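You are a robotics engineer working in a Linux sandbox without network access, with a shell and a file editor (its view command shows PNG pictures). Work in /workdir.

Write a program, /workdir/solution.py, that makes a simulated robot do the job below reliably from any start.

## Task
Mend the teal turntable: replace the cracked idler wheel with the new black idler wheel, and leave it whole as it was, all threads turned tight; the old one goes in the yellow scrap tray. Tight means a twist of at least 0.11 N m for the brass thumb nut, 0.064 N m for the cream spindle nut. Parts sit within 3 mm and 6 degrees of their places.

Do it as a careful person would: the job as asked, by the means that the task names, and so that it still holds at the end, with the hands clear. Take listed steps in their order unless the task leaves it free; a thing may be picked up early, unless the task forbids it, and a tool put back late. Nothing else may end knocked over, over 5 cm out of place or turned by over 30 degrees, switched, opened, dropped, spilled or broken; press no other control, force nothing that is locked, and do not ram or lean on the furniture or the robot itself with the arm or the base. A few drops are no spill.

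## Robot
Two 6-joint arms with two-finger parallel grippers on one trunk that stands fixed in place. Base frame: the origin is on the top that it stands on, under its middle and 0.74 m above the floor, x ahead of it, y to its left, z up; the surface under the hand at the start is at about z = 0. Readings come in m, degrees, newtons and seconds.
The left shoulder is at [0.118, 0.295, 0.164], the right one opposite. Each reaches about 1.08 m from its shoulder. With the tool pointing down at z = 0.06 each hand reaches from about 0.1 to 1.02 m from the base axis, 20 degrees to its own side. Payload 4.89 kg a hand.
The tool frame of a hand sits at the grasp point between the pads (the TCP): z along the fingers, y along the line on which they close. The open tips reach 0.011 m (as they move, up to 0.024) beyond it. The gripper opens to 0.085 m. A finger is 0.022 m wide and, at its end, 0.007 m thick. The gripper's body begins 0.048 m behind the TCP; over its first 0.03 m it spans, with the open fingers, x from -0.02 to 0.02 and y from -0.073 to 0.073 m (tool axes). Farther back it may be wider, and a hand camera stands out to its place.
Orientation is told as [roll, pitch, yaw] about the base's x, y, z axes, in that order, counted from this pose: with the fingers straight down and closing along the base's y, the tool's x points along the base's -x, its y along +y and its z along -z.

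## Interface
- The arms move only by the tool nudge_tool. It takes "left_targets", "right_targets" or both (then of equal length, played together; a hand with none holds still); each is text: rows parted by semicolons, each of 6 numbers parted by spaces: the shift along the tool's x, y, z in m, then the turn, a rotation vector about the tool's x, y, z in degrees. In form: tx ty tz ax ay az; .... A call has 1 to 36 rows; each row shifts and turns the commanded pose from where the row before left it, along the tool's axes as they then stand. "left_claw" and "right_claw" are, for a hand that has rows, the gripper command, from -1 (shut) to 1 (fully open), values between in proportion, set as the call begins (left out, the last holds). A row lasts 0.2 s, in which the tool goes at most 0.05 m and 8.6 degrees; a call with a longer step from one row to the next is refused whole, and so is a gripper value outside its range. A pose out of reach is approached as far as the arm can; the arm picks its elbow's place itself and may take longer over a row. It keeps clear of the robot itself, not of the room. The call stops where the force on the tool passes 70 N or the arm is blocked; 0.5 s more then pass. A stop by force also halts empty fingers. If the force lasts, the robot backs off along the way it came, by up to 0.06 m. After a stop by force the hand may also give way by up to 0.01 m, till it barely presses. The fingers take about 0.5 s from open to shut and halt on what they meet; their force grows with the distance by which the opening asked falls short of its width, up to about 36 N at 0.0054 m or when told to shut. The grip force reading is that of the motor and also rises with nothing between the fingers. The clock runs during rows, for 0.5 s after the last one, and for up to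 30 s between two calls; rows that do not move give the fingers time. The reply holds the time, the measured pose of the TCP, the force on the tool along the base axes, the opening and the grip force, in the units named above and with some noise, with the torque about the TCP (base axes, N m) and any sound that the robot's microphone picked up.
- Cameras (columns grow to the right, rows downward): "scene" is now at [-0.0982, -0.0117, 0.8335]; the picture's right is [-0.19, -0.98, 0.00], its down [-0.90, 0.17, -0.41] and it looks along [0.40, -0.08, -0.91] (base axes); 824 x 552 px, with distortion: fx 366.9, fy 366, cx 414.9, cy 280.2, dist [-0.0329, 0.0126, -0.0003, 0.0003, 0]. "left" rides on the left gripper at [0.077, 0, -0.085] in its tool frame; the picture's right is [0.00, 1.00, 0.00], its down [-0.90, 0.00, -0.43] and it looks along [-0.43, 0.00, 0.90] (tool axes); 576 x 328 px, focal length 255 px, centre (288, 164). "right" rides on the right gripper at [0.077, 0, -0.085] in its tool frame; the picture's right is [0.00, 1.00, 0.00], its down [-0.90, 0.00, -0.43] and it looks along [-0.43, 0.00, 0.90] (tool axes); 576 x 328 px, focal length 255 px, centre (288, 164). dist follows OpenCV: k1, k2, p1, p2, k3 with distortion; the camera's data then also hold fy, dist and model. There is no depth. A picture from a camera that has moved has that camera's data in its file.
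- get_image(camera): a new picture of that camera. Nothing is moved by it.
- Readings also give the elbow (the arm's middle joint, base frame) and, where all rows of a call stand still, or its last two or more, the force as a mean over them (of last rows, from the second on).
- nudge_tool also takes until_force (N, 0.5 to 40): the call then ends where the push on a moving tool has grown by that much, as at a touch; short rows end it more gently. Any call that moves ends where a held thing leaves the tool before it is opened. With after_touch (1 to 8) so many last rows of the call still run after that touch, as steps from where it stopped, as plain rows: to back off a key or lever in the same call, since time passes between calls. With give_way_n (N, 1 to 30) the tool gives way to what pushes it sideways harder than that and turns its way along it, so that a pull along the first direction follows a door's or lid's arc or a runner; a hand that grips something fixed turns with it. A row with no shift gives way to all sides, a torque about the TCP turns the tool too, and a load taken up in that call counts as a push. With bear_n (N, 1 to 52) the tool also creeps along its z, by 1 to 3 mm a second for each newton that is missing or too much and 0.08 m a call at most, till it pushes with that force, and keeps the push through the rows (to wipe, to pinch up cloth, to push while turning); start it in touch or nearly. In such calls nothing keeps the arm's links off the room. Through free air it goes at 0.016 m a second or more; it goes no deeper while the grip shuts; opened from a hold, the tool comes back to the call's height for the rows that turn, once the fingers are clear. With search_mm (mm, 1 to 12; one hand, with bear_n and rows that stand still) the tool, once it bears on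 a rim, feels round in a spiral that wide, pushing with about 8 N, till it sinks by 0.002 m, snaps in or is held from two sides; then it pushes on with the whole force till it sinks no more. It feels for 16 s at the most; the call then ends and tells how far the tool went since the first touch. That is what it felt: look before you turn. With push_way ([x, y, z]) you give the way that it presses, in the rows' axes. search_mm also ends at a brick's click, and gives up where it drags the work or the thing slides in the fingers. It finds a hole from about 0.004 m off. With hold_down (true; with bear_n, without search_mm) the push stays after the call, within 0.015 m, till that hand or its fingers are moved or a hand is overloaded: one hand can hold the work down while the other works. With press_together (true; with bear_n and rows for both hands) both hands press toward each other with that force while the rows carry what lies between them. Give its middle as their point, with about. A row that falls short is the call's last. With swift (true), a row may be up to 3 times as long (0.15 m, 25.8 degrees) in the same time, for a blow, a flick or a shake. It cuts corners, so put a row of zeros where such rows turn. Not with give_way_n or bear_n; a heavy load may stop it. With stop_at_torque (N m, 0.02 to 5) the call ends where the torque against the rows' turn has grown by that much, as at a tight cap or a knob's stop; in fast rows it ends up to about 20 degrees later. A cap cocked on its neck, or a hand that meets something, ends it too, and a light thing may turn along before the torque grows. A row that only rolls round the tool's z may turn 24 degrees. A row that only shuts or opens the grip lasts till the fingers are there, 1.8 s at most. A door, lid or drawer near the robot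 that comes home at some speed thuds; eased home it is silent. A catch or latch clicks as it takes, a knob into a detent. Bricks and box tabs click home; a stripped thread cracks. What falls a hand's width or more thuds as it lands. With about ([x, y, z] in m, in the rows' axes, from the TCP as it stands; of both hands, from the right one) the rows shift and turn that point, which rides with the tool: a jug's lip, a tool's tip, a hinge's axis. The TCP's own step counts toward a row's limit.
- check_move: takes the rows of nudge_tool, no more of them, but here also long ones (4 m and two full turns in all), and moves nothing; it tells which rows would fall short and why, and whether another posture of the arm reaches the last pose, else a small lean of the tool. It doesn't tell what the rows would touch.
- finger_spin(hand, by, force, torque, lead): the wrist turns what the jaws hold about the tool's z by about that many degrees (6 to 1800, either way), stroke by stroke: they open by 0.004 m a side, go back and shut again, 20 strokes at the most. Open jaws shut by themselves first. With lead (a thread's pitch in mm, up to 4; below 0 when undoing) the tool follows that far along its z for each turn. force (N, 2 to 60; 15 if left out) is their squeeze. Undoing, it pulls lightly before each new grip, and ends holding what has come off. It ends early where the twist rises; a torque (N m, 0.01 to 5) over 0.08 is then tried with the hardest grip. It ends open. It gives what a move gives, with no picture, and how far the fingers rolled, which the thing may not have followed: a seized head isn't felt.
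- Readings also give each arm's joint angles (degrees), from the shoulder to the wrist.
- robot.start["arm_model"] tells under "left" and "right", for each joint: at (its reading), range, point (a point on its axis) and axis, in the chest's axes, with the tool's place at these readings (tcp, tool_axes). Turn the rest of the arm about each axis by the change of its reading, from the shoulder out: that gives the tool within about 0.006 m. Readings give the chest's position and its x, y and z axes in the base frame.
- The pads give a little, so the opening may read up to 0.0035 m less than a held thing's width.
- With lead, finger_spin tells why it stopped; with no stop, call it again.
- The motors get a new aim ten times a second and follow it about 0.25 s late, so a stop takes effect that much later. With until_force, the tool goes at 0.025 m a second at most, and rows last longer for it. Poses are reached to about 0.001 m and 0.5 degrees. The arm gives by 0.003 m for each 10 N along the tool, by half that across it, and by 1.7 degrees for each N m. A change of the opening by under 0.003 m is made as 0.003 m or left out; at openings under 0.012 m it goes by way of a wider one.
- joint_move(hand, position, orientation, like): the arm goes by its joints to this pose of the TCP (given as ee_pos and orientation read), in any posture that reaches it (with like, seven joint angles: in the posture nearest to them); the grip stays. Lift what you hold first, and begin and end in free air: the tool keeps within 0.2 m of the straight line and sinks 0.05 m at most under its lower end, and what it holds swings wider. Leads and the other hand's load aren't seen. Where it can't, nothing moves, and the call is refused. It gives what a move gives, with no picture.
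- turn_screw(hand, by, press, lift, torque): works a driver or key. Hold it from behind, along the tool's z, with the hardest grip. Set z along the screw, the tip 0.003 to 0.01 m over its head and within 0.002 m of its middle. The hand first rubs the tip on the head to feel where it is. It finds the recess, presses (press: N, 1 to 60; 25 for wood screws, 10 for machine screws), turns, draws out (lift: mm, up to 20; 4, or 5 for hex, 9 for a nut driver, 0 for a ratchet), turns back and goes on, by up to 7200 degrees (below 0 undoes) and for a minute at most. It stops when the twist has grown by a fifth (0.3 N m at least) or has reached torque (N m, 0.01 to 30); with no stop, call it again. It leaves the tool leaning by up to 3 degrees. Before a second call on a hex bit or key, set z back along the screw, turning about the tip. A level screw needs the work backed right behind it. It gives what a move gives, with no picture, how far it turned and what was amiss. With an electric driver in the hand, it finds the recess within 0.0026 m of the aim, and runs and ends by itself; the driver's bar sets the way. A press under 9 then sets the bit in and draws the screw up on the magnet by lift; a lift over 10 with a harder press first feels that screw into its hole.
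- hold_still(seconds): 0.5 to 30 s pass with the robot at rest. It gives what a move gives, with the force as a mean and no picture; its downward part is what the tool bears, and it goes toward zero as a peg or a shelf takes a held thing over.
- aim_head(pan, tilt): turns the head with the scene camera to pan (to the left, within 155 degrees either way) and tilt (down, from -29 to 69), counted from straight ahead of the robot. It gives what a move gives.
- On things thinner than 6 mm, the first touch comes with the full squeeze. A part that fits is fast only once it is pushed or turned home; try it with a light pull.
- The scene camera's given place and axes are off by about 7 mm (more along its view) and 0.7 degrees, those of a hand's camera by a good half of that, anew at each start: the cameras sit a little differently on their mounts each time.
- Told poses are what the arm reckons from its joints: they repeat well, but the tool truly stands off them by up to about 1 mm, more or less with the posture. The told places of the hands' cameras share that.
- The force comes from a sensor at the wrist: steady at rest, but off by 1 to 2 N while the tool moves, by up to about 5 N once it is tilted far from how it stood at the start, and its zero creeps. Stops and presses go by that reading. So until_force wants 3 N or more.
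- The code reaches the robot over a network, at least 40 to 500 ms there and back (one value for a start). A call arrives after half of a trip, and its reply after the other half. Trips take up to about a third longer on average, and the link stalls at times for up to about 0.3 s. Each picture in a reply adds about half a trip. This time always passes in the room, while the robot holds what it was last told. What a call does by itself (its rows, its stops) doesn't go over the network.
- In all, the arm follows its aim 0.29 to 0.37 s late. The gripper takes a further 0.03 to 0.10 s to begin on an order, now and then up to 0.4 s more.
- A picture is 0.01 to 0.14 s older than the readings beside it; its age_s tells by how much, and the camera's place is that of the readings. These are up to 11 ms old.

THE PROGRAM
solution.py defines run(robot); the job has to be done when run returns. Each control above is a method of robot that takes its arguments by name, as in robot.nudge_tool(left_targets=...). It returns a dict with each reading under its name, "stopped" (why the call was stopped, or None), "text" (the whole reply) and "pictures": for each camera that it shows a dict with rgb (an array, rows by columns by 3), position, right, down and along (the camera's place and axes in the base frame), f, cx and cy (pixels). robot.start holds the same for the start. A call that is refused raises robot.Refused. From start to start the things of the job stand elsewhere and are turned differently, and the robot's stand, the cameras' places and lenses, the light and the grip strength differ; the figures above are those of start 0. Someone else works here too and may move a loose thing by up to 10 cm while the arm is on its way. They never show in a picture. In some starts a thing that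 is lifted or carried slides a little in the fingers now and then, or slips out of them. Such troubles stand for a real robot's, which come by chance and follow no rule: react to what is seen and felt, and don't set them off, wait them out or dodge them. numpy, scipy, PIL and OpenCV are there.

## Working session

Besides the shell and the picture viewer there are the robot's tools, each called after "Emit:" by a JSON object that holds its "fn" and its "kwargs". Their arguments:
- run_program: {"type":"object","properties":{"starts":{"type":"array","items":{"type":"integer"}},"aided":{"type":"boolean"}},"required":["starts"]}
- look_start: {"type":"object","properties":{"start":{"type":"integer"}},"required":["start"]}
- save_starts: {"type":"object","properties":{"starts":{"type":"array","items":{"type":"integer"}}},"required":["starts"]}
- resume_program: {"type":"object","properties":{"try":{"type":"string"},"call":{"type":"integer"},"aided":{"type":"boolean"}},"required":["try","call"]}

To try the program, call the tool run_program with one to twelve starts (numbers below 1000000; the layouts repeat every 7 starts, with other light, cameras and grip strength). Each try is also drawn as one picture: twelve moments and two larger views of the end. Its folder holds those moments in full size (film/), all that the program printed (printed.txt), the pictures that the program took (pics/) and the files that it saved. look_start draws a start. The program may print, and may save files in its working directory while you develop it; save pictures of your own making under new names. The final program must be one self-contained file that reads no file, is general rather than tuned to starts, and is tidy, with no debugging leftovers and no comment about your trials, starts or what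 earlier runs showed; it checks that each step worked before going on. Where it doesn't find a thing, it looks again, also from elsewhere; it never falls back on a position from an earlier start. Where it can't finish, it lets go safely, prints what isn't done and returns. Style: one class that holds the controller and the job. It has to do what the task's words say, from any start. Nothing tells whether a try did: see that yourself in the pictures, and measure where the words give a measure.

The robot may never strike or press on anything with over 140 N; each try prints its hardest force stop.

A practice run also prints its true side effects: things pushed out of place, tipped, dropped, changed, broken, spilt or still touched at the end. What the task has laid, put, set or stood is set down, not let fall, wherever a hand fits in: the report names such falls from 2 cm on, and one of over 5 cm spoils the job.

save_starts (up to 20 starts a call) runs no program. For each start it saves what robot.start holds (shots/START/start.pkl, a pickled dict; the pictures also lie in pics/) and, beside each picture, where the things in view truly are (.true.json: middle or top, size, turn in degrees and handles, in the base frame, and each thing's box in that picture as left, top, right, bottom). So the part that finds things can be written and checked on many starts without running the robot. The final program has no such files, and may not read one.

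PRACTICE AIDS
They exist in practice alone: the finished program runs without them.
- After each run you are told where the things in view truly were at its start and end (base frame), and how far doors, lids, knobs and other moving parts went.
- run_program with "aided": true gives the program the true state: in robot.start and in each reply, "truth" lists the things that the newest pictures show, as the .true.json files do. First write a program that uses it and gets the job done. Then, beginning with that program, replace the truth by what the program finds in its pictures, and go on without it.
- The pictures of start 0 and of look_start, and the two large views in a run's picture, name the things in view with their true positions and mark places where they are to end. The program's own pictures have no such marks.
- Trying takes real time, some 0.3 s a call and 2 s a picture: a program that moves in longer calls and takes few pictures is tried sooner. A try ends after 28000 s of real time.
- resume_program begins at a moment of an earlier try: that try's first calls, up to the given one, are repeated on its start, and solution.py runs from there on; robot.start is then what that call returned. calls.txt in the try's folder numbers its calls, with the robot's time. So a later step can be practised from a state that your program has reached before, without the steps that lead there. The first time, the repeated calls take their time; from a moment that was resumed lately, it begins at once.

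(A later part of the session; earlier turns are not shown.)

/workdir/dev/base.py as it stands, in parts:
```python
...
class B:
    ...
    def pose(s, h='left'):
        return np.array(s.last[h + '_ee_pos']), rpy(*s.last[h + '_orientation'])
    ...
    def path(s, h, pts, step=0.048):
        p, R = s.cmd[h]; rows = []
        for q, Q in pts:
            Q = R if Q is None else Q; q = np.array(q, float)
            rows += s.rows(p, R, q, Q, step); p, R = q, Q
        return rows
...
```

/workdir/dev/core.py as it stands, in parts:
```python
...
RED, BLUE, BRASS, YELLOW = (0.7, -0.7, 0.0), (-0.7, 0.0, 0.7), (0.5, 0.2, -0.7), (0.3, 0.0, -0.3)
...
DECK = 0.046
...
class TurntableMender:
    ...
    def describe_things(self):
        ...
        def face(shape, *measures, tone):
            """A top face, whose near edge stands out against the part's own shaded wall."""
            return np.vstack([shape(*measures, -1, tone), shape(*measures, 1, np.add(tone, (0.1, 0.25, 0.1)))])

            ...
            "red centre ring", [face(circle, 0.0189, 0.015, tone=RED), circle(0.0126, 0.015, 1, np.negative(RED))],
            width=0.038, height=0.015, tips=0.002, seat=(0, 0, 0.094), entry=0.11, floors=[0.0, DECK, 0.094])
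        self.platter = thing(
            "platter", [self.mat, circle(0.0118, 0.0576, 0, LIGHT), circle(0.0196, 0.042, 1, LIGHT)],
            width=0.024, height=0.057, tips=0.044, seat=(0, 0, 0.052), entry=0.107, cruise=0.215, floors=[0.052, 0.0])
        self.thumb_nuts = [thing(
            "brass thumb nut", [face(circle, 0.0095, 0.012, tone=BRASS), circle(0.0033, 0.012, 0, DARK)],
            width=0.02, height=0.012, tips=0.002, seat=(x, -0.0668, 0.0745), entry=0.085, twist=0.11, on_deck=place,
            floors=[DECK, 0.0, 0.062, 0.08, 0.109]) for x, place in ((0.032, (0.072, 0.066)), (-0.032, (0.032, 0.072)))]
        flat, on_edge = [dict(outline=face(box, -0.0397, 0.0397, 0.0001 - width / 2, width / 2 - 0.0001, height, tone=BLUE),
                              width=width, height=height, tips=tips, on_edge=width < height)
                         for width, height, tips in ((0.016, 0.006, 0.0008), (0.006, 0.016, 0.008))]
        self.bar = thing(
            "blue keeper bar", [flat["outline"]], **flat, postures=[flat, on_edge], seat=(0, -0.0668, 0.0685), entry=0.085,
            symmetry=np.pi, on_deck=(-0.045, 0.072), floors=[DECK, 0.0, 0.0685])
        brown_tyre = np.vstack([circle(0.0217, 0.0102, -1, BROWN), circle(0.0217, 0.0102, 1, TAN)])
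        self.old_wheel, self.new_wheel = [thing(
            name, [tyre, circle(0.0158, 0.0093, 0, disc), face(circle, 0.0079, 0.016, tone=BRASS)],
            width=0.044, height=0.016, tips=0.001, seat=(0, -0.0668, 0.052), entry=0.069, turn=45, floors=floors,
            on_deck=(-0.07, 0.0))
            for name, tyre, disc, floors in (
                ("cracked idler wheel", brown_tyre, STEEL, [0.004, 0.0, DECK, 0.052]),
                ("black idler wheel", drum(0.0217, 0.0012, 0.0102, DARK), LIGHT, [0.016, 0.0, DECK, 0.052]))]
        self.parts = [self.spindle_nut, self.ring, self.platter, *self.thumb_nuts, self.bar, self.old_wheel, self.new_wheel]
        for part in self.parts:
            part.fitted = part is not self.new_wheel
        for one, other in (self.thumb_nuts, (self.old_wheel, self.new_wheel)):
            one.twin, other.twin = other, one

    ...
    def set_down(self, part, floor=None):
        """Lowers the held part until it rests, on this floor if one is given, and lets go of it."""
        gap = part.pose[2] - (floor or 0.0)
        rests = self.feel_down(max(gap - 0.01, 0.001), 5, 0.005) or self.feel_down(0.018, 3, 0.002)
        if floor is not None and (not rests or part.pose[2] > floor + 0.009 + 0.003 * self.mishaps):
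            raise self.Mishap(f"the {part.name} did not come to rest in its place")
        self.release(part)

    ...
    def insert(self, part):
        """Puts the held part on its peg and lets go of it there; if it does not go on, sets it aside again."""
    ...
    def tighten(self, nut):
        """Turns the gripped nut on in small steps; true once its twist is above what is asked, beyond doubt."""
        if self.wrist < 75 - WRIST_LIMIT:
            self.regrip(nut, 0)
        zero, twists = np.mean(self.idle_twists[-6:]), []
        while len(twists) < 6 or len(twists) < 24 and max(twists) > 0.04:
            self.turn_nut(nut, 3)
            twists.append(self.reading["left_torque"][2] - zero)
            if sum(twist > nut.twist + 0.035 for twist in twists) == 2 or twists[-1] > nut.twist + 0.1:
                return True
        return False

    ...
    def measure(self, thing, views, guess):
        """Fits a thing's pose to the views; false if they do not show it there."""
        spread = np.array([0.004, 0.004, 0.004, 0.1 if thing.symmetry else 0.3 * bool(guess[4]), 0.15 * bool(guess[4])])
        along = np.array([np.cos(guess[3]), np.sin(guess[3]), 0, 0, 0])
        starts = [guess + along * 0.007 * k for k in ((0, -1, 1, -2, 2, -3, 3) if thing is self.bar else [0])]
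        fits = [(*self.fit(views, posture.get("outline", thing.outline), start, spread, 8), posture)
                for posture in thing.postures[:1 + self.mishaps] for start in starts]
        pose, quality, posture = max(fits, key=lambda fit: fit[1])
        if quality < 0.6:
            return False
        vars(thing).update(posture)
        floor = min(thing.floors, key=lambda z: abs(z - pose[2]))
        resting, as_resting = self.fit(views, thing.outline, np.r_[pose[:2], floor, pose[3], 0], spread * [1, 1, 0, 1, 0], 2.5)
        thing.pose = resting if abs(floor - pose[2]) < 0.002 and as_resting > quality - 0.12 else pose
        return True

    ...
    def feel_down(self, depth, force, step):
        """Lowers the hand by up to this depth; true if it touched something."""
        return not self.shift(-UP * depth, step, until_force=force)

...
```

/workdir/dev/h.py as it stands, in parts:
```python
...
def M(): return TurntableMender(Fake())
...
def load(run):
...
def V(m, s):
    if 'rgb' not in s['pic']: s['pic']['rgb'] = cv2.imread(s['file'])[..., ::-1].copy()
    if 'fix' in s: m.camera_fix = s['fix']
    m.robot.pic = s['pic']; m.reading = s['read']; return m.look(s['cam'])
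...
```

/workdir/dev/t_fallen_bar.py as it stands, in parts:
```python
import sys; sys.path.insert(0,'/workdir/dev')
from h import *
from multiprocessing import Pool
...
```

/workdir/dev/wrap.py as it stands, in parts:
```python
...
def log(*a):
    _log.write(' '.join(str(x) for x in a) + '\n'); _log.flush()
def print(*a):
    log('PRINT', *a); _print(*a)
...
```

```bash
cd /workdir && awk '/=== ON blue/{f=1} /=== ON brass/{f=0} f' runs/022_start62/log.txt | grep -v "fit measure\|  pic " | cut -c1-210 | head -120
```

```text
=== ON blue keeper bar (real 1478 s)
355 t762 travel<locate<locate [280.2 140.1 162.7] 0.0 -0.2 -4.3 j25 F -0.8 -0.9 -0.3 T -0.01 o57.6 0
     spot blue keeper bar 0.012 ['[280.7 140.3 46.1]']
357 t764 travel<two_views<locate [281.3 139.4 161.7] 0.1 -0.1 -94.7 j-65 F -1.0 -0.8 0.1 T 0.0 o57.6 0
     LOCATED blue keeper bar [280.7 140.2 46.0]     [([0.281, 0.14], [0.046, 0.052], 180)]
359 t766 travel<straddle<take [280.1 140.3 161.8] 0.1 0.4 -94.1 j-64 F -0.4 -0.7 0.2 T 0.0 o27.6 0
360 t770 approach<straddle<take [280.2 140.4 83.9] 0.0 0.4 -94.1 j-64 F -0.6 -0.7 0.0 T -0.01 o27.6 0
361 t772 approach<straddle<take [281.1 140.8 79.2] -0.4 -0.2 -94.1 j-65 F -0.6 -1.1 0.0 T 0.0 o27.6 0
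362 t774 approach<straddle<take [279.9 140.2 79.2] 0.3 -0.1 -94.6 j-65 F -0.9 -0.4 0.3 T 0.01 o27.6 0
363 t775 approach<straddle<take [280.7 140.6 79.7] 0.3 -0.1 -94.1 j-64 F -0.1 -0.7 -0.2 T -0.01 o27.6 0
364 t777 approach<straddle<take [280.5 139.4 79.4] -0.3 0.3 -94.1 j-64 F -0.4 -0.5 0.2 T -0.01 o27.6 0
365 t778 straddle<take<put_on [281.0 139.2 70.7] -0.3 0.3 -94.1 j-64 F -0.9 -0.8 0.1 T 0.02 o27.6 0
366 t780 grip<take<put_on [281.0 139.3 70.8] -0.3 0.3 -94.1 j-64 F -1.0 -0.4 0.6 T -0.01 o15.9 40
367 t782 lift<lift<take [280.7 139.2 82.4] -0.3 0.3 -94.1 j-64 F -1.0 -0.7 -1.0 T -0.04 o15.9 40
368 t783 rise<lift<lift [281.5 139.8 162.4] -0.3 0.3 -94.1 j-64 F -0.6 -0.4 -0.4 T -0.02 o15.9 39
PRINT DROP blue keeper bar [281.4 140.7 137.6]
369 t786 travel<two_views<locate_seat [138.3 106.5 161.7] -0.2 0.0 -4.7 j47 F -0.5 -0.6 0.2 T 0.0 o20.0 0 heard: thud
PRINT Trying again: the blue keeper bar slipped out of the fingers.
370 t787 rise<recover<put_on [138.5 106.4 161.8] -0.2 0.0 -4.8 j46 F -0.3 -0.3 0.2 T 0.0 o20.0 0
371 t789 travel<locate<locate [137.4 106.3 162.5] 0.1 -0.1 -94.6 j-43 F -0.2 -0.2 0.1 T 0.0 o58.0 0
     spot blue keeper bar 0.012 []
     spot blue keeper bar 0.1377 ['[281.3 111.8 43.7]']
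373 t797 travel<two_views<locate [282.2 112.3 161.2] 0.1 0.0 -3.8 j30 F -0.8 -0.7 0.5 T -0.01 o58.0 0
375 t800 travel<two_views<locate [280.5 111.8 161.9] -0.2 0.2 -93.9 j-60 F -0.9 -0.9 0.0 T -0.01 o58.0 0
     LOCATED blue keeper bar [280.8 130.0 46.0]     [([0.282, 0.14], [0.046, 0.052], 180)]
377 t802 travel<straddle<take [280.9 129.7 161.9] -0.2 0.2 -93.9 j-63 F -0.9 -1.2 0.0 T -0.01 o28.1 0
378 t806 approach<straddle<take [281.3 129.7 84.2] 0.1 -0.1 -93.9 j-63 F -0.8 -1.0 0.3 T 0.01 o28.1 0
379 t808 approach<straddle<take [281.2 129.9 78.8] 0.1 -0.1 -93.9 j-63 F -0.4 -0.6 0.6 T 0.0 o28.1 0
380 t809 approach<straddle<take [280.0 130.8 79.6] 0.1 -0.1 -93.9 j-63 F -0.2 -0.4 0.6 T 0.0 o28.1 0
381 t811 approach<straddle<take [281.2 129.5 79.2] -0.4 0.3 -93.9 j-63 F -0.6 -0.8 -0.1 T -0.01 o28.1 0
382 t812 approach<straddle<take [281.2 129.5 79.4] 0.1 -0.1 -93.9 j-63 F -0.4 -0.8 0.2 T 0.01 o28.1 0
383 t814 straddle<take<put_on [281.1 129.7 70.8] 0.1 -0.1 -93.9 j-63 F -0.4 -0.6 0.2 T 0.01 o28.1 0
384 t816 grip<take<put_on [281.1 129.7 71.0] 0.1 -0.1 -93.9 j-63 F -0.6 -0.7 0.3 T 0.01 o15.9 40
385 t817 lift<lift<take [281.1 129.7 82.9] 0.1 -0.1 -93.9 j-63 F -0.9 -1.0 -0.5 T -0.02 o15.9 40
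386 t819 rise<lift<lift [280.3 130.2 162.5] 0.1 -0.1 -93.9 j-63 F -0.7 -0.6 -0.2 T -0.02 o15.9 40
387 t821 travel<two_views<locate_seat [139.1 106.8 162.0] 0.0 0.0 -4.6 j47 F -0.1 -0.6 0.0 T -0.01 o15.9 40
389 t824 travel<two_views<locate_seat [139.2 105.9 161.6] -0.1 -0.2 -94.0 j-43 F -0.7 -0.9 0.2 T 0.0 o15.9 40
     fit locate_seat<lower_home<insert [205.6 101.3 -0.4] moved [0.2 0.2 -0.3] [-94.4   0. ] q0.99 
     fit check_hold<lower_home<insert [139.7 105.9 126.3] moved [0.5 -0.3 -10.3] [-94.   0.] q0.49 
392 t828 approach<lower_home<insert [139.4 105.9 128.0] -0.1 -0.1 -93.9 j-43 F -0.2 -0.8 0.3 T 0.01 o15.9 39
393 t829 approach<lower_home<insert [138.3 105.7 124.3] 0.4 -0.1 -94.6 j-43 F -0.7 -0.6 0.2 T 0.0 o15.9 40
394 t831 approach<lower_home<insert [139.3 105.8 124.3] -0.2 0.3 -94.6 j-43 F -0.5 0.0 -0.2 T 0.01 o15.9 41
395 t832 approach<lower_home<insert [139.1 106.9 124.0] -0.1 -0.2 -94.6 j-44 F 0.0 -0.6 0.3 T 0.0 o15.9 40
396 t834 approach<lower_home<insert [139.2 105.9 124.7] -0.1 -0.2 -94.1 j-43 F -0.6 -0.3 -0.4 T 0.01 o15.9 39
397 t837 lower_home<insert<put_on [138.7 105.5 109.3] -0.1 -0.1 -94.1 j-43 F -0.9 -0.3 0.9 T 0.0 o15.9 40 stopped in row 13 (left hand): the force on the tool changed by as muc
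     fit check_hold<lower_home<insert [139.0 105.8 74.2] moved [0.3 0.0 0.2] [-94.1   0. ] q0.46 
399 t843 lower_home<insert<put_on [143.3 113.2 109.1] 0.0 0.3 -92.1 j-42 F -0.8 0.7 7.8 T 0.03 o15.9 40 the left tool went since the first touch: [0.0045, 0.0079, -0.0003]
400 t845 lift<lift<insert [143.2 113.7 119.4] 0.1 0.0 -92.1 j-42 F -0.7 -0.6 -0.6 T -0.02 o15.9 39
401 t847 rise<lift<lift [143.0 113.9 161.9] 0.0 0.1 -92.1 j-42 F -0.6 -0.1 -0.1 T -0.02 o15.9 40
402 t849 travel<two_views<locate_seat [139.1 106.3 162.0] -0.2 -0.1 -4.5 j47 F -0.2 -0.1 -0.1 T -0.01 o15.9 40
404 t852 travel<two_views<locate_seat [139.1 106.2 162.5] 0.0 0.0 -94.1 j-43 F -0.6 -0.5 -0.2 T 0.0 o15.9 40
     fit locate_seat<lower_home<insert [205.6 101.2 -0.5] moved [-0.0 -0.1 -0.1] [-94.4   0. ] q0.99 
     fit check_hold<lower_home<insert [139.7 106.6 127.1] moved [0.6 -0.0 -0.1] [-94.1   0. ] q0.44 
407 t855 approach<lower_home<insert [139.1 107.3 127.6] 0.0 0.0 -94.0 j-43 F -0.5 -0.9 0.2 T 0.01 o15.9 40
408 t856 approach<lower_home<insert [139.3 105.5 124.1] 0.0 0.0 -94.5 j-43 F -0.3 -0.5 -0.2 T 0.0 o15.9 40
409 t858 approach<lower_home<insert [138.7 106.1 125.2] 0.0 0.0 -94.5 j-43 F -0.5 -0.2 0.1 T -0.01 o15.9 40
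410 t862 lower_home<insert<put_on [139.2 106.0 109.2] 0.0 0.0 -94.5 j-43 F -0.4 -1.1 1.1 T 0.01 o15.9 39 stopped in row 14 (left hand): the force on the tool changed by as muc
     fit check_hold<lower_home<insert [139.6 106.4 74.0] moved [0.4 0.0 0.1] [-94.5   0. ] q0.50 
412 t868 lower_home<insert<put_on [145.5 111.0 108.7] -0.1 0.6 -94.0 j-44 F -0.9 0.5 7.9 T -0.01 o15.9 40 the left tool went since the first touch: [0.0062, 0.0049, -0.0002]
413 t870 lift<lift<insert [145.4 110.0 120.7] 0.0 0.1 -94.0 j-44 F -0.7 -0.7 -0.2 T -0.02 o15.9 40
414 t872 rise<lift<lift [145.6 109.7 162.1] 0.0 0.1 -94.0 j-44 F -0.2 -0.4 0.0 T -0.02 o15.9 40
415 t874 travel<two_views<locate_seat [139.3 106.7 161.7] 0.2 0.0 -4.4 j47 F -0.8 -0.4 -0.4 T -0.01 o15.9 40
417 t876 travel<two_views<locate_seat [138.3 106.7 161.9] 0.0 0.0 -94.1 j-43 F -0.7 -0.9 -0.2 T -0.01 o15.9 40
     fit locate_seat<park<insert [205.6 101.4 -0.5] moved [-0.0 0.2 -0.1] [-94.4   0. ] q0.99 
419 t879 travel<park<insert [281.2 140.0 162.2] -0.1 -0.1 -94.7 j-65 F -0.9 -0.4 -0.1 T 0.0 o15.9 40
     fit check_hold<park<insert [281.3 140.3 127.4] moved [0.1 -0.0 0.5] [-94.7   0. ] q0.47 
421 t883 set_down<park<insert [281.5 139.2 91.5] -0.1 -0.1 -94.7 j-65 F -0.3 -1.1 -0.2 T 0.0 o15.9 40
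422 t886 set_down<park<insert [281.1 139.0 73.5] -0.1 -0.1 -94.7 j-65 F -0.6 -0.8 -0.1 T 0.01 o15.9 40
PRINT Trying again: the blue keeper bar did not come to rest in its place.
423 t888 rise<recover<put_on [281.2 139.2 162.4] -0.1 -0.1 -94.7 j-65 F -0.7 -0.5 -0.5 T 0.0 o15.9 39
424 t890 travel<two_views<locate_seat [138.8 107.0 160.8] 0.2 0.0 -4.4 j47 F -0.5 -0.9 -0.1 T -0.01 o15.9 40
426 t893 travel<two_views<locate_seat [139.2 106.1 162.0] 0.1 0.0 -94.2 j-43 F -1.2 -1.0 -0.1 T -0.01 o15.9 40
     fit locate_seat<lower_home<insert [205.6 101.1 -0.5] moved [-0.0 -0.3 0.1] [-94.4   0. ] q0.99 
     fit check_hold<lower_home<insert [139.8 106.5 127.1] moved [0.5 -0.0 0.3] [-94.2   0. ] q0.44 
429 t896 approach<lower_home<insert [139.3 106.2 128.9] 0.1 0.0 -94.1 j-43 F -0.4 -0.9 0.3 T 0.01 o15.9 40
430 t898 approach<lower_home<insert [138.5 105.9 124.4] 0.0 0.0 -94.6 j-43 F -0.5 -0.6 -0.5 T 0.0 o15.9 40
431 t900 approach<lower_home<insert [138.9 105.8 124.1] 0.0 0.0 -94.6 j-43 F -0.9 -0.7 -0.2 T 0.0 o15.9 40
432 t903 lower_home<insert<put_on [138.8 105.9 109.0] 0.1 0.0 -94.6 j-43 F -0.4 -0.6 0.5 T 0.01 o15.9 40 stopped in row 13 (left hand): the force on the tool changed by as muc
     fit check_hold<lower_home<insert [139.5 106.3 74.1] moved [0.6 0.0 0.4] [-94.6   0. ] q0.46 
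434 t909 lower_home<insert<put_on [144.1 112.8 108.8] -0.1 0.2 -94.0 j-44 F -0.8 0.5 7.7 T 0.05 o15.9 40 the left tool went since the first touch: [0.0051, 0.0072, -0.0001]
435 t911 lift<lift<insert [144.9 113.2 120.4] 0.0 -0.3 -94.0 j-44 F -0.2 -1.3 -0.7 T -0.01 o15.9 40
436 t913 rise<lift<lift [144.6 113.3 161.7] 0.0 -0.3 -94.0 j-44 F -0.2 -0.5 -0.6 T -0.02 o15.9 40
437 t915 travel<two_views<locate_seat [139.0 105.7 162.3] 0.3 0.1 -4.4 j47 F -0.4 -0.8 -0.8 T -0.02 o15.9 40
439 t917 travel<two_views<locate_seat [139.0 106.2 161.5] 0.2 0.1 -94.4 j-43 F -0.6 -0.6 0.1 T -0.02 o15.9 40
     fit locate_seat<lower_home<insert [205.7 101.3 -0.3] moved [0.1 0.2 0.2] [-94.4   0. ] q0.99 
     fit check_hold<lower_home<insert [139.7 106.6 126.8] moved [0.6 -0.0 0.6] [-94.4   0. ] q0.41 
442 t921 approach<lower_home<insert [138.7 106.3 128.6] 0.2 -0.3 -94.4 j-43 F 0.0 -1.0 0.5 T -0.02 o15.9 40
443 t922 approach<lower_home<insert [138.9 106.0 124.8] 0.1 0.2 -94.4 j-43 F -0.6 -0.6 0.1 T 0.01 o15.9 40
444 t926 lower_home<insert<put_on [139.1 105.9 108.8] 0.1 0.2 -94.4 j-43 F -0.7 -0.9 0.7 T 0.0 o15.9 40 stopped in row 14 (left hand): the force on the tool changed by as muc
     fit check_hold<lower_home<insert [139.6 106.5 73.6] moved [0.4 0.1 0.1] [-94.4   0. ] q0.50 
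446 t933 lower_home<insert<put_on [144.5 110.6 108.4] -0.1 0.5 -94.0 j-44 F -1.0 0.2 7.8 T 0.03 o15.9 39 the left tool went since the first touch: [0.0056, 0.0049, -0.0002]
447 t935 lift<lift<insert [144.7 110.2 120.6] 0.0 0.0 -94.0 j-44 F -0.7 -0.3 -0.4 T -0.01 o15.9 40
448 t936 rise<lift<lift [144.5 110.4 162.0] -0.1 0.0 -94.0 j-44 F -0.1 -0.8 -0.6 T -0.02 o15.9 40
449 t938 travel<two_views<locate_seat [139.3 106.1 162.5] 0.1 -0.1 -4.1 j47 F -0.3 -1.3 -0.8 T 0.0 o15.9 40
451 t941 travel<two_views<locate_seat [139.2 106.0 162.0] 0.0 -0.1 -94.4 j-43 F -0.7 -0.5 -0.2 T -0.01 o15.9 39
     fit locate_seat<park<insert [205.6 101.3 -0.4] moved [-0.1 0.0 -0.1] [-94.4   0. ] q0.99 
453 t944 travel<park<insert [281.3 140.8 161.0] 0.0 0.2 -94.4 j-65 F -1.3 -1.2 -0.4 T -0.01 o15.9 39
     fit check_hold<park<insert [281.7 141.3 126.3] moved [0.3 -0.0 0.6] [-94.4   0. ] q0.43 
455 t948 set_down<park<insert [281.2 140.4 91.1] 0.0 0.2 -94.4 j-65 F -0.7 -1.1 0.2 T 0.0 o15.9 40
456 t951 set_down<park<insert [281.1 140.3 73.6] -0.1 0.2 -94.4 j-65 F -0.8 -0.7 0.0 T 0.02 o15.9 40
PRINT Trying again: the blue keeper bar did not come to rest in its place.
457 t952 rise<recover<put_on [280.5 140.4 161.8] 0.0 0.2 -94.4 j-65 F -1.0 -0.4 -0.1 T -0.02 o15.9 40
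458 t955 travel<two_views<locate_seat [139.5 107.3 162.6] -0.1 0.3 -4.7 j46 F -0.8 -1.0 -0.4 T -0.01 o15.9 40
460 t957 travel<two_views<locate_seat [138.6 106.1 162.0] 0.2 0.2 -94.3 j-42 F -0.5 -0.4 -0.2 T -0.01 o15.9 40
     fit locate_seat<lower_home<insert [205.6 101.2 -0.3] moved [0.0 -0.1 0.1] [-94.4   0. ] q0.99 
     fit check_hold<lower_home<insert [139.2 106.6 126.6] moved [0.4 0.0 -0.2] [-94.3   0. ] q0.48 
463 t961 approach<lower_home<insert [138.9 106.1 127.8] 0.2 0.2 -94.2 j-42 F -0.7 -0.7 0.3 T 0.0 o15.9 40
464 t962 approach<lower_home<insert [139.1 106.5 124.9] -0.2 -0.4 -94.7 j-44 F -0.5 -0.6 -0.3 T -0.01 o15.9 40
465 t964 approach<lower_home<insert [138.8 106.1 124.2] 0.2 0.2 -94.2 j-42 F -1.1 -1.0 0.0 T 0.0 o15.9 39
466 t967 lower_home<insert<put_on [139.0 105.8 109.1] 0.2 0.2 -94.2 j-42 F -0.9 -0.1 0.4 T -0.01 o15.9 40 stopped in row 12 (left hand): the force on the tool changed by as muc
     fit check_hold<lower_home<insert [139.6 106.3 73.7] moved [0.4 0.0 -0.1] [-94.2   0. ] q0.44 
468 t985 lower_home<insert<put_on [139.3 110.6 108.2] 0.1 0.1 -94.4 j-44 F -0.8 -0.6 7.6 T 0.01 o15.9 40 the left tool went since the first touch: [0.0002, 0.0047, -0.0006]
469 t988 lift<lift<insert [138.7 112.1 119.9] 0.1 0.2 -93.9 j-43 F -0.5 -1.0 -0.5 T -0.02 o15.9 40
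470 t989 rise<lift<lift [138.8 112.3 161.9] 0.0 0.3 -93.9 j-43 F -0.9 -0.6 -0.2 T 0.0 o15.9 40
471 t991 travel<two_views<locate_seat [139.5 105.4 161.4] -0.2 -0.4 -4.6 j47 F -0.7 -0.5 -0.2 T -0.01 o15.9 40
473 t994 travel<two_views<locate_seat [138.3 106.6 163.0] -0.3 0.3 -94.1 j-43 F -0.6 -0.5 -0.2 T 0.0 o15.9 40
     fit locate_seat<lower_home<insert [205.8 101.5 -0.3] moved [0.2 0.2 -0.0] [-94.5   0. ] q0.90 
     fit check_hold<lower_home<insert [138.9 107.2 127.3] moved [0.8 -0.0 -0.4] [-94.1   0. ] q0.31 
476 t997 approach<lower_home<insert [138.5 106.8 127.6] -0.3 0.3 -94.0 j-43 F -1.1 -0.6 -0.2 T 0.0 o15.9 40
477 t999 approach<lower_home<insert [139.2 106.5 124.3] 0.2 -0.1 -94.6 j-43 F -0.8 -0.5 0.1 T 0.0 o15.9 39
```

View /workdir/runs/022_start62/film.png

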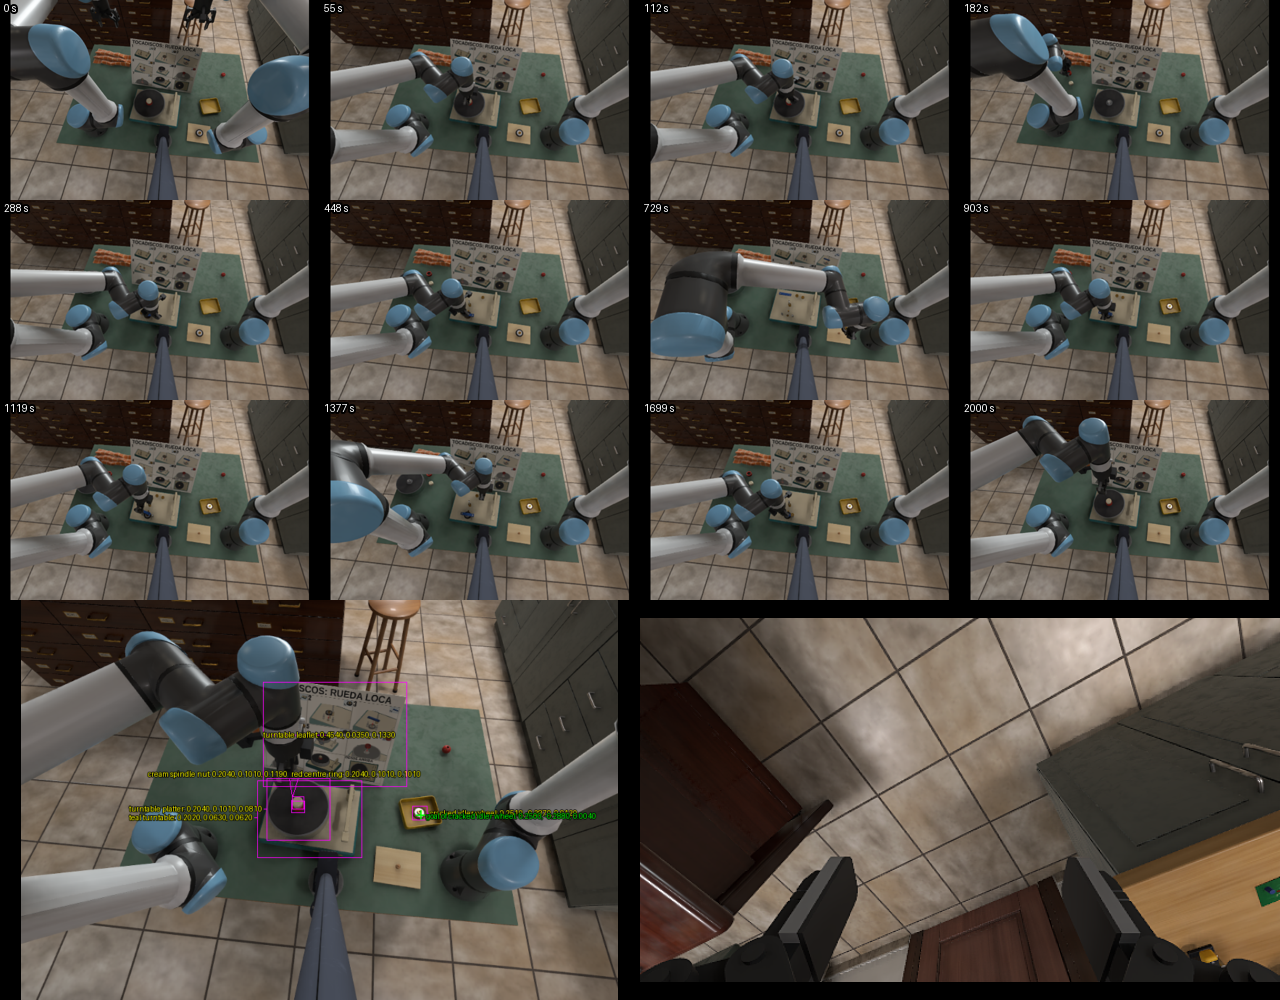

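```bash
cd /workdir && awk '/^371 t789/{f=1} /^377 t802/{f=0} f' runs/022_start62/log.txt | cut -c1-160; awk '/=== ON blue/{f=1} /=== ON brass/{f=0} f' runs/022_start62/log.txt | grep "LOCATED\|PRINT\|tip_over\|spot" | cut -c1-200; cat dev/h.py
```

```text
371 t789 travel<locate<locate [137.4 106.3 162.5] 0.1 -0.1 -94.6 j-43 F -0.2 -0.2 0.1 T 0.0 o58.0 0
372  pic 72 locate<locate<put_on
     spot blue keeper bar 0.012 []
     spot blue keeper bar 0.1377 ['[281.3 111.8 43.7]']
373 t797 travel<two_views<locate [282.2 112.3 161.2] 0.1 0.0 -3.8 j30 F -0.8 -0.7 0.5 T -0.01 o58.0 0
374  pic 73 two_views<locate<locate
375 t800 travel<two_views<locate [280.5 111.8 161.9] -0.2 0.2 -93.9 j-60 F -0.9 -0.9 0.0 T -0.01 o58.0 0
376  pic 74 two_views<locate<locate
     fit measure<locate<locate [279.6 110.4 45.4] moved [-1.8 -1.4 1.7] [86.1  0. ] q0.58 
     fit measure<locate<locate [279.5 110.3 45.3] moved [-1.3 5.5 1.7] [86.1  0. ] q0.58 
     fit measure<locate<locate [279.6 110.4 45.4] moved [-2.3 -8.4 1.7] [86.1  0. ] q0.58 
     fit measure<locate<locate [278.7 97.4 45.3] moved [-1.7 -0.5 1.6] [86.2  0. ] q0.43 
     fit measure<locate<locate [280.9 130.0 45.4] moved [-1.4 4.2 1.7] [86.1  0. ] q0.79 
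     fit measure<locate<locate [278.7 97.3 45.3] moved [-1.2 6.4 1.6] [86.2  0. ] q0.44 
     fit measure<locate<locate [280.9 130.1 45.4] moved [-1.9 -2.7 1.7] [86.1  0. ] q0.79 
     fit measure<locate<locate [281.1 111.5 43.7] moved [-0.3 -0.4 0.1] [85.9  0. ] q0.37 
     fit measure<locate<locate [281.2 100.2 41.5] moved [0.3 -4.6 -2.1] [85.8  0. ] q0.24 
     fit measure<locate<locate [281.2 117.7 44.4] moved [-0.6 -1.1 0.7] [85.9  0. ] q0.40 
     fit measure<locate<locate [281.6 99.5 40.3] moved [1.3 1.7 -3.4] [85.7  0. ] q0.25 
     fit measure<locate<locate [282.7 130.2 43.0] moved [0.4 4.4 -0.6] [86.  0.] q0.46 
     fit measure<locate<locate [280.5 90.9 43.3] moved [0.5 -0.0 -0.4] [87.  0.] q0.19 
     fit measure<locate<locate [282.5 131.0 43.5] moved [-0.2 -1.8 -0.1] [86.  0.] q0.48 
     fit measure<locate<locate [280.8 130.0 46.0] moved [-0.1 -0.0 0.0] [86.1  0. ] q0.79 
     LOCATED blue keeper bar [280.8 130.0 46.0]     [([0.282, 0.14], [0.046, 0.052], 180)]
     spot blue keeper bar 0.012 ['[280.7 140.3 46.1]']
     LOCATED blue keeper bar [280.7 140.2 46.0]     [([0.281, 0.14], [0.046, 0.052], 180)]
PRINT DROP blue keeper bar [281.4 140.7 137.6]
PRINT Trying again: the blue keeper bar slipped out of the fingers.
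     spot blue keeper bar 0.012 []
     spot blue keeper bar 0.1377 ['[281.3 111.8 43.7]']
     LOCATED blue keeper bar [280.8 130.0 46.0]     [([0.282, 0.14], [0.046, 0.052], 180)]
PRINT Trying again: the blue keeper bar did not come to rest in its place.
PRINT Trying again: the blue keeper bar did not come to rest in its place.
PRINT Trying again: the blue keeper bar did not come to rest in its place.
     spot blue keeper bar 0.012 []
     spot blue keeper bar 0.1377 ['[162.6 119.6 43.4]', '[157.3 102.9 45.6]']
     spot blue keeper bar 0.012 []
     spot blue keeper bar 0.1377 ['[151.7 121.7 69.6]', '[151.5 109.6 49.0]', '[155.3 118.6 47.6]']
     spot blue keeper bar 0.1377 ['[107.2 151.4 45.1]', '[105.2 123.5 45.5]']
     spot blue keeper bar 0.1377 ['[152.7 119.8 61.8]', '[153.9 118.7 53.1]', '[148.9 114.3 68.5]']
     LOCATED blue keeper bar [152.3 120.3 61.9] slant 22    [([0.154, 0.121], [0.046, 0.084], 156)]
PRINT Trying again: the fingers touched something before they were round the blue keeper bar.
     spot blue keeper bar 0.012 ['[153.9 118.5 58.4]']
     spot blue keeper bar 0.1377 ['[158.6 115.9 47.0]', '[153.6 94.5 46.0]']
     spot blue keeper bar 0.012 ['[150.6 116.6 62.8]', '[156.4 128.5 62.2]']
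     spot blue keeper bar 0.1377 ['[154.2 124.0 70.2]', '[153.3 119.5 46.8]', '[145.8 105.6 71.7]']
     spot blue keeper bar 0.1377 ['[96.7 196.7 -0.7]']
     spot blue keeper bar 0.1377 ['[153.0 120.8 63.4]', '[153.1 121.0 63.4]', '[153.1 120.9 63.2]']
     LOCATED blue keeper bar [152.6 119.8 61.1] slant 22    [([0.154, 0.121], [0.046, 0.084], 156)]
     spot blue keeper bar 0.012 ['[280.4 140.6 46.7]']
     LOCATED blue keeper bar [280.9 140.6 46.0]     [([0.282, 0.14], [0.046, 0.052], 180)]
     LOCATED blue keeper bar [139.1 105.9 68.5]   fitted off seat [0.0 -0.3 0.0] [([0.139, 0.105], [0.069, 0.075], 180)]
"""offline harness round core.py"""
import sys, pickle, json, glob, time, numpy as np, cv2
from types import SimpleNamespace
sys.path.insert(0, '/workdir/dev')
from core import *
np.set_printoptions(suppress=True, linewidth=220)
START = pickle.load(open('/workdir/shots/0/start.pkl', 'rb'))
class Fake:
    Refused = KeyError
    def __init__(s): s.start = START
    def get_image(s, camera): return {'pictures': {camera: s.pic}}
def M(): return TurntableMender(Fake())
_c = {}
def load(run):
    if run not in _c:
        S = pickle.load(open(f'/workdir/runs/{run}/shots.pkl', 'rb'))
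        if S and 'rgb' not in S[0]['pic']:
            fs = [f for f in sorted(glob.glob(f'/workdir/runs/{run}/pics/*.png'), key=lambda f: int(f.split('/')[-1].split('_')[0]))]
            fs = fs[len(fs) - len(S):]
            for s, f in zip(S, fs): s['file'] = f
        _c[run] = S
    return _c[run]
def V(m, s):
    if 'rgb' not in s['pic']: s['pic']['rgb'] = cv2.imread(s['file'])[..., ::-1].copy()
    if 'fix' in s: m.camera_fix = s['fix']
    m.robot.pic = s['pic']; m.reading = s['read']; return m.look(s['cam'])
def T(s, key, i=0):
    t = [t for t in s['truth'] if key in t['name'] and 'foot_top_z' in t][i]; return np.array([*t['centre'][:2], t['foot_top_z'][0], np.radians(t['yaw']), 0])
def draw(v, view, outline, pose, half=50, size=400):
    p, t, n = v.placed(outline, pose); c = np.round(v.project(view, p).mean(0)); sc = size / (2 * half)
    im = cv2.resize(cv2.getRectSubPix(np.clip(view.rgb[..., ::-1], 0, 255).astype(np.uint8), (2 * half, 2 * half), (c[0] + .5, c[1] + .5)), (size, size), interpolation=cv2.INTER_CUBIC)
    used, uv, across, trust = v.edges(view, outline, pose, 1.5)
    for q, u, w in zip(v.project(view, p[used]), uv, trust):
        good = np.linalg.norm(q - u) < .8 and w > .3
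        cv2.circle(im, tuple(np.round(((q - c + half - .5) * sc - .5) * 8).astype(int)), 10, (0, 255, 0) if good else (255, 0, 255), -1, cv2.LINE_AA, 3)
    return cv2.rotate(im, cv2.ROTATE_180) if view.tool is not None else im
def sheet(ims, cols, out='/workdir/v/a.png'):
    while len(ims) % cols: ims.append(np.zeros_like(ims[0]))
    cv2.imwrite(out, np.vstack([np.hstack(ims[k:k + cols]) for k in range(0, len(ims), cols)]))
def calib(run):
    m = M(); sh = [s for s in load(run) if s['tag'] == 'calib']; views = [V(m, s) for s in sh]
    p = T(sh[0], 'platter'); p[2] = 0.052
    m.fit(views, m.mat, p, [.02, .02, 0, 0], 16, True); return m
```

```bash
cd /workdir/dev && python3 - <<'E'
s=open('core.py').read()
def rep(a,b):
    global s
    assert s.count(a)==1,(a,s.count(a)); s=s.replace(a,b)
rep("for k in ((0, -1, 1, -2, 2, -3, 3) if thing is self.bar else [0])]","for k in sorted(range(-6, 7) if thing is self.bar else [0], key=abs)]")
rep("self.feel_down(0.018, 3, 0.002)","self.feel_down(0.03, 3, 0.002)")
rep("""or twists[-1] > nut.twist + 0.1:
                return True""","""or twists[-1] > nut.twist + 0.1:
                print(f"The {nut.name} is tight, at {max(twists):.2f} N m.")
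                return True""")
open('core.py','w').write(s)
E
awk '{ if (length($0)>120) print FILENAME": "FNR": "length($0)}' core.py
cat > t_bar62.py <<'E'
import sys; sys.path.insert(0,'/workdir/dev')
from h import *
S=load('022_start62'); m=M(); m.mishaps=1
for p in m.parts: p.fitted=False
views=[V(m,S[73]),V(m,S[74])]
t=time.time(); print(m.measure(m.bar,views,np.array([.2813,.1118,.0437,np.radians(86),0])),m.bar.pose,m.bar.on_edge,time.time()-t)
# seated bars: the wider search must not move them
for run in ('019_start53','015_start29','019_start51','020_start46','020_start48','020_start53','022_start66'):
    S=load(run); L=open(f'/workdir/runs/{run}/log.txt').read().split('\n'); pics=[]
    for l in L:
        if '  pic ' in l: pics.append(int(l.split()[2]))
        if 'LOCATED blue' in l and 'fitted' in l:
            p=np.array([float(x) for x in l.split('[')[1].split(']')[0].split()])/1e3
            yaw=float(re.search(r'\] \[? ?(-?\d+\.\d*)',last).group(1))
            m=M(); m.mishaps=1; views=[V(m,S[i]) for i in pics[-2:]]
            ok=m.measure(m.bar,views,np.r_[p,np.radians(yaw),0]); print(run,ok,np.round((m.bar.pose[:3]-p)*1e3,1),m.bar.on_edge)
        if 'fit measure' in l: last=l.split('moved')[1]
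E
sed -i 's/^from h import \*/from h import *\nimport re/' t_bar62.py; python3 t_bar62.py
```

```text
core.py: 203: 124
core.py: 207: 123
core.py: 217: 124
core.py: 239: 122
core.py: 288: 122
core.py: 289: 130
core.py: 617: 127
core.py: 679: 133
core.py: 692: 127
core.py: 716: 122
core.py: 796: 123
core.py: 800: 122
core.py: 975: 124
True [0.2815391  0.1407168  0.046      1.50254587 0.        ] False 0.5159122943878174Traceback (most recent call last):
  File "/workdir/dev/t_bar62.py", line 10, in <module>
    S=load(run); L=open(f'/workdir/runs/{run}/log.txt').read().split('\n'); pics=[]
  File "/workdir/dev/h.py", line 16, in load
    S = pickle.load(open(f'/workdir/runs/{run}/shots.pkl', 'rb'))
                    ~~~~^^^^^^^^^^^^^^^^^^^^^^^^^^^^^^^^^^^^^^^^
FileNotFoundError: [Errno 2] No such file or directory: '/workdir/runs/019_start53/shots.pkl'
```

```bash
cd /workdir/dev && ls ../runs/019_start53 ../runs/022_start66 | head -30; sed -i "s#for run in ('019_start53'.*#for run in [f.split('/')[-2] for f in sorted(glob.glob('/workdir/runs/0[12][0-9]_start*/shots.pkl'))][-40:]:#" t_bar62.py && python3 t_bar62.py 2>&1 | tail -60
```

```text
../runs/022_start66:
calls.txt
film
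film.png
log.txt
pics
printed.txt
shots.pkl
solution.py
True [0.2815391  0.1407168  0.046      1.50254587 0.        ] False 0.5065815448760986
019_start515 True [ 0. -0.  0.] False
019_start515 True [ 0. -0.  0.] False
019_start518 True [ 0. -0.  0.] False
019_start518 True [-0.  0.  0.] False
019_start520 True [0. 0. 0.] False
019_start520 True [0. 0. 0.] False
019_start523 True [-0.  0.  0.] False
019_start523 True [-0. -0.  0.] False
019_start526 True [-0. -0.  0.] False
019_start526 True [-0. -0.  0.] False
019_start531 True [ 0. -0.  0.] False
019_start531 True [-0. -0.  0.] False
019_start534 True [-0.  0.  0.] False
019_start534 True [-0. -0.  0.] False
019_start539 True [-0. -0.  0.] False
019_start539 True [-0. -0.  0.] False
020_start44 True [0. 0. 0.] False
020_start44 True [-0. -0.  0.] False
020_start44 True [-0.  0.  0.] False
020_start45 True [0. 0. 0.] False
020_start46 True [-0.  0.  0.] False
020_start47 True [ 0. -0.  0.] False
020_start48 True [-0.  0.  0.] False
020_start49 True [-0.  0.  0.] False
020_start50 True [-0.  0.  0.] False
020_start50 True [-0. -0.  0.] False
020_start51 True [ 0. -0.  0.] False
020_start52 True [ 0. -0.  0.] False
020_start52 True [-0.  0.  0.] False
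020_start53 True [-0.  0.  0.] False
020_start54 True [-0. -0.  0.] False
020_start54 True [0. 0. 0.] False
020_start55 True [ 0. -0.  0.] False
020_start55 True [-0.  0.  0.] False
021_start57 True [-0. -0.  0.] False
021_start57 True [-0.  0.  0.] False
021_start59 True [-0.  0.  0.] False
021_start59 True [-0.  0.  0.] False
021_start59 True [-0. -0.  0.] False
021_start62 True [-0. -0.  0.] False
021_start64 True [-0.  0.  0.] False
021_start64 True [-0.  0.  0.] False
021_start65 True [-0.  0.  0.] False
021_start65 True [ 0. -0.  0.] False
021_start66 True [-0.  0.  0.] False
021_start67 True [0. 0. 0.] False
022_start62 True [0. 0. 0.] False
022_start62 True [-0. -0.  0.] False
022_start66 True [-0. -0.  0.] False
022_start66 True [ 0. -0.  0.] False
022_start67 True [0. 0. 0.] False
022_start67 True [-0.  0.  0.] Falsels: cannot access '../runs/019_start53': No such file or directory
```

```bash
cd /workdir/dev && cp core.py core_022b.py && python3 - <<'E'
import ast
s=open('core.py').read(); s0=s
def rep(a,b):
    global s
    assert s.count(a)==1,(a,s.count(a)); s=s.replace(a,b)
rep('''            floors=[DECK, 0.0, 0.062, 0.08, 0.109]) for x, place in ((0.032, (0.072, 0.066)), (-0.032, (0.032, 0.072)))]
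''','''            floors=[DECK, 0.0, 0.062, 0.08, 0.109])
            for x, place in ((0.032, (0.072, 0.066)), (-0.032, (0.032, 0.072)))]
''')
rep('''        flat, on_edge = [dict(outline=face(box, -0.0397, 0.0397, 0.0001 - width / 2, width / 2 - 0.0001, height, tone=BLUE),
                              width=width, height=height, tips=tips, on_edge=width < height)
                         for width, height, tips in ((0.016, 0.006, 0.0008), (0.006, 0.016, 0.008))]
''','''        flat, on_edge = [dict(
            outline=face(box, -0.0397, 0.0397, 0.0001 - width / 2, width / 2 - 0.0001, height, tone=BLUE),
            width=width, height=height, tips=tips, on_edge=width < height)
            for width, height, tips in ((0.016, 0.006, 0.0008), (0.006, 0.016, 0.008))]
''')
rep('''postures=[flat, on_edge], seat=(0, -0.0668, 0.0685), entry=0.085,
            symmetry''','''postures=[flat, on_edge], seat=(0, -0.0668, 0.0685),
            entry=0.085, symmetry''')
rep('''        self.parts = [self.spindle_nut, self.ring, self.platter, *self.thumb_nuts, self.bar, self.old_wheel, self.new_wheel]
''','''        self.parts = [self.spindle_nut, self.ring, self.platter, *self.thumb_nuts, self.bar,
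                      self.old_wheel, self.new_wheel]
''')
open('core.py','w').write(s)
print(ast.dump(ast.parse(s))==ast.dump(ast.parse(s0)))
for i,l in enumerate(s.split('\n'),1):
    if len(l)>120: print(i,l)
E
```

```text
True
242         return square and np.linalg.norm(off[:2]) < 0.0025 and -0.002 < off[2] < (THREAD + 0.003 if part.twist else 0.002)
291         things = [(self.deck, self.chassis.pose), (self.fittings, self.chassis.pose), (self.tray.outline, self.tray.pose)]
292         things += [(other.outline, self.seat(other) if other.fitted else other.pose) for other in self.parts if other is not part]
620         resting, as_resting = self.fit(views, thing.outline, np.r_[pose[:2], floor, pose[3], 0], spread * [1, 1, 0, 1, 0], 2.5)
682             twin = thing.twin and (self.seat(thing.twin) if thing.twin.fitted and self.chassis.pose is not None else thing.twin.pose)
695             used = (row[9] * ((view.pos - points) @ n) >= 0) & np.all((uv > 0) & (uv < np.array(view.rgb.shape[1::-1]) - 1), 1)
719             rows += [np.r_[a + t * d, t, t[1], -t[0], 0, side, tone] for d in np.arange(pitch, length - pitch / 2, pitch)]
799             profile = profile + cv2.remap(view.rgb, m[..., 0], m[..., 1], cv2.INTER_CUBIC, borderMode=cv2.BORDER_REPLICATE)
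803         merit = peak * strength[:, 1:-1] * np.exp(-0.5 * (steps[1:-1] / reach) ** 2) * (np.abs(steps[1:-1]) < reach + 0.5)
978                 stops.append((np.r_[centre + out * room / np.linalg.norm(out), level], self.yaw + share * (yaw - self.yaw)))
```

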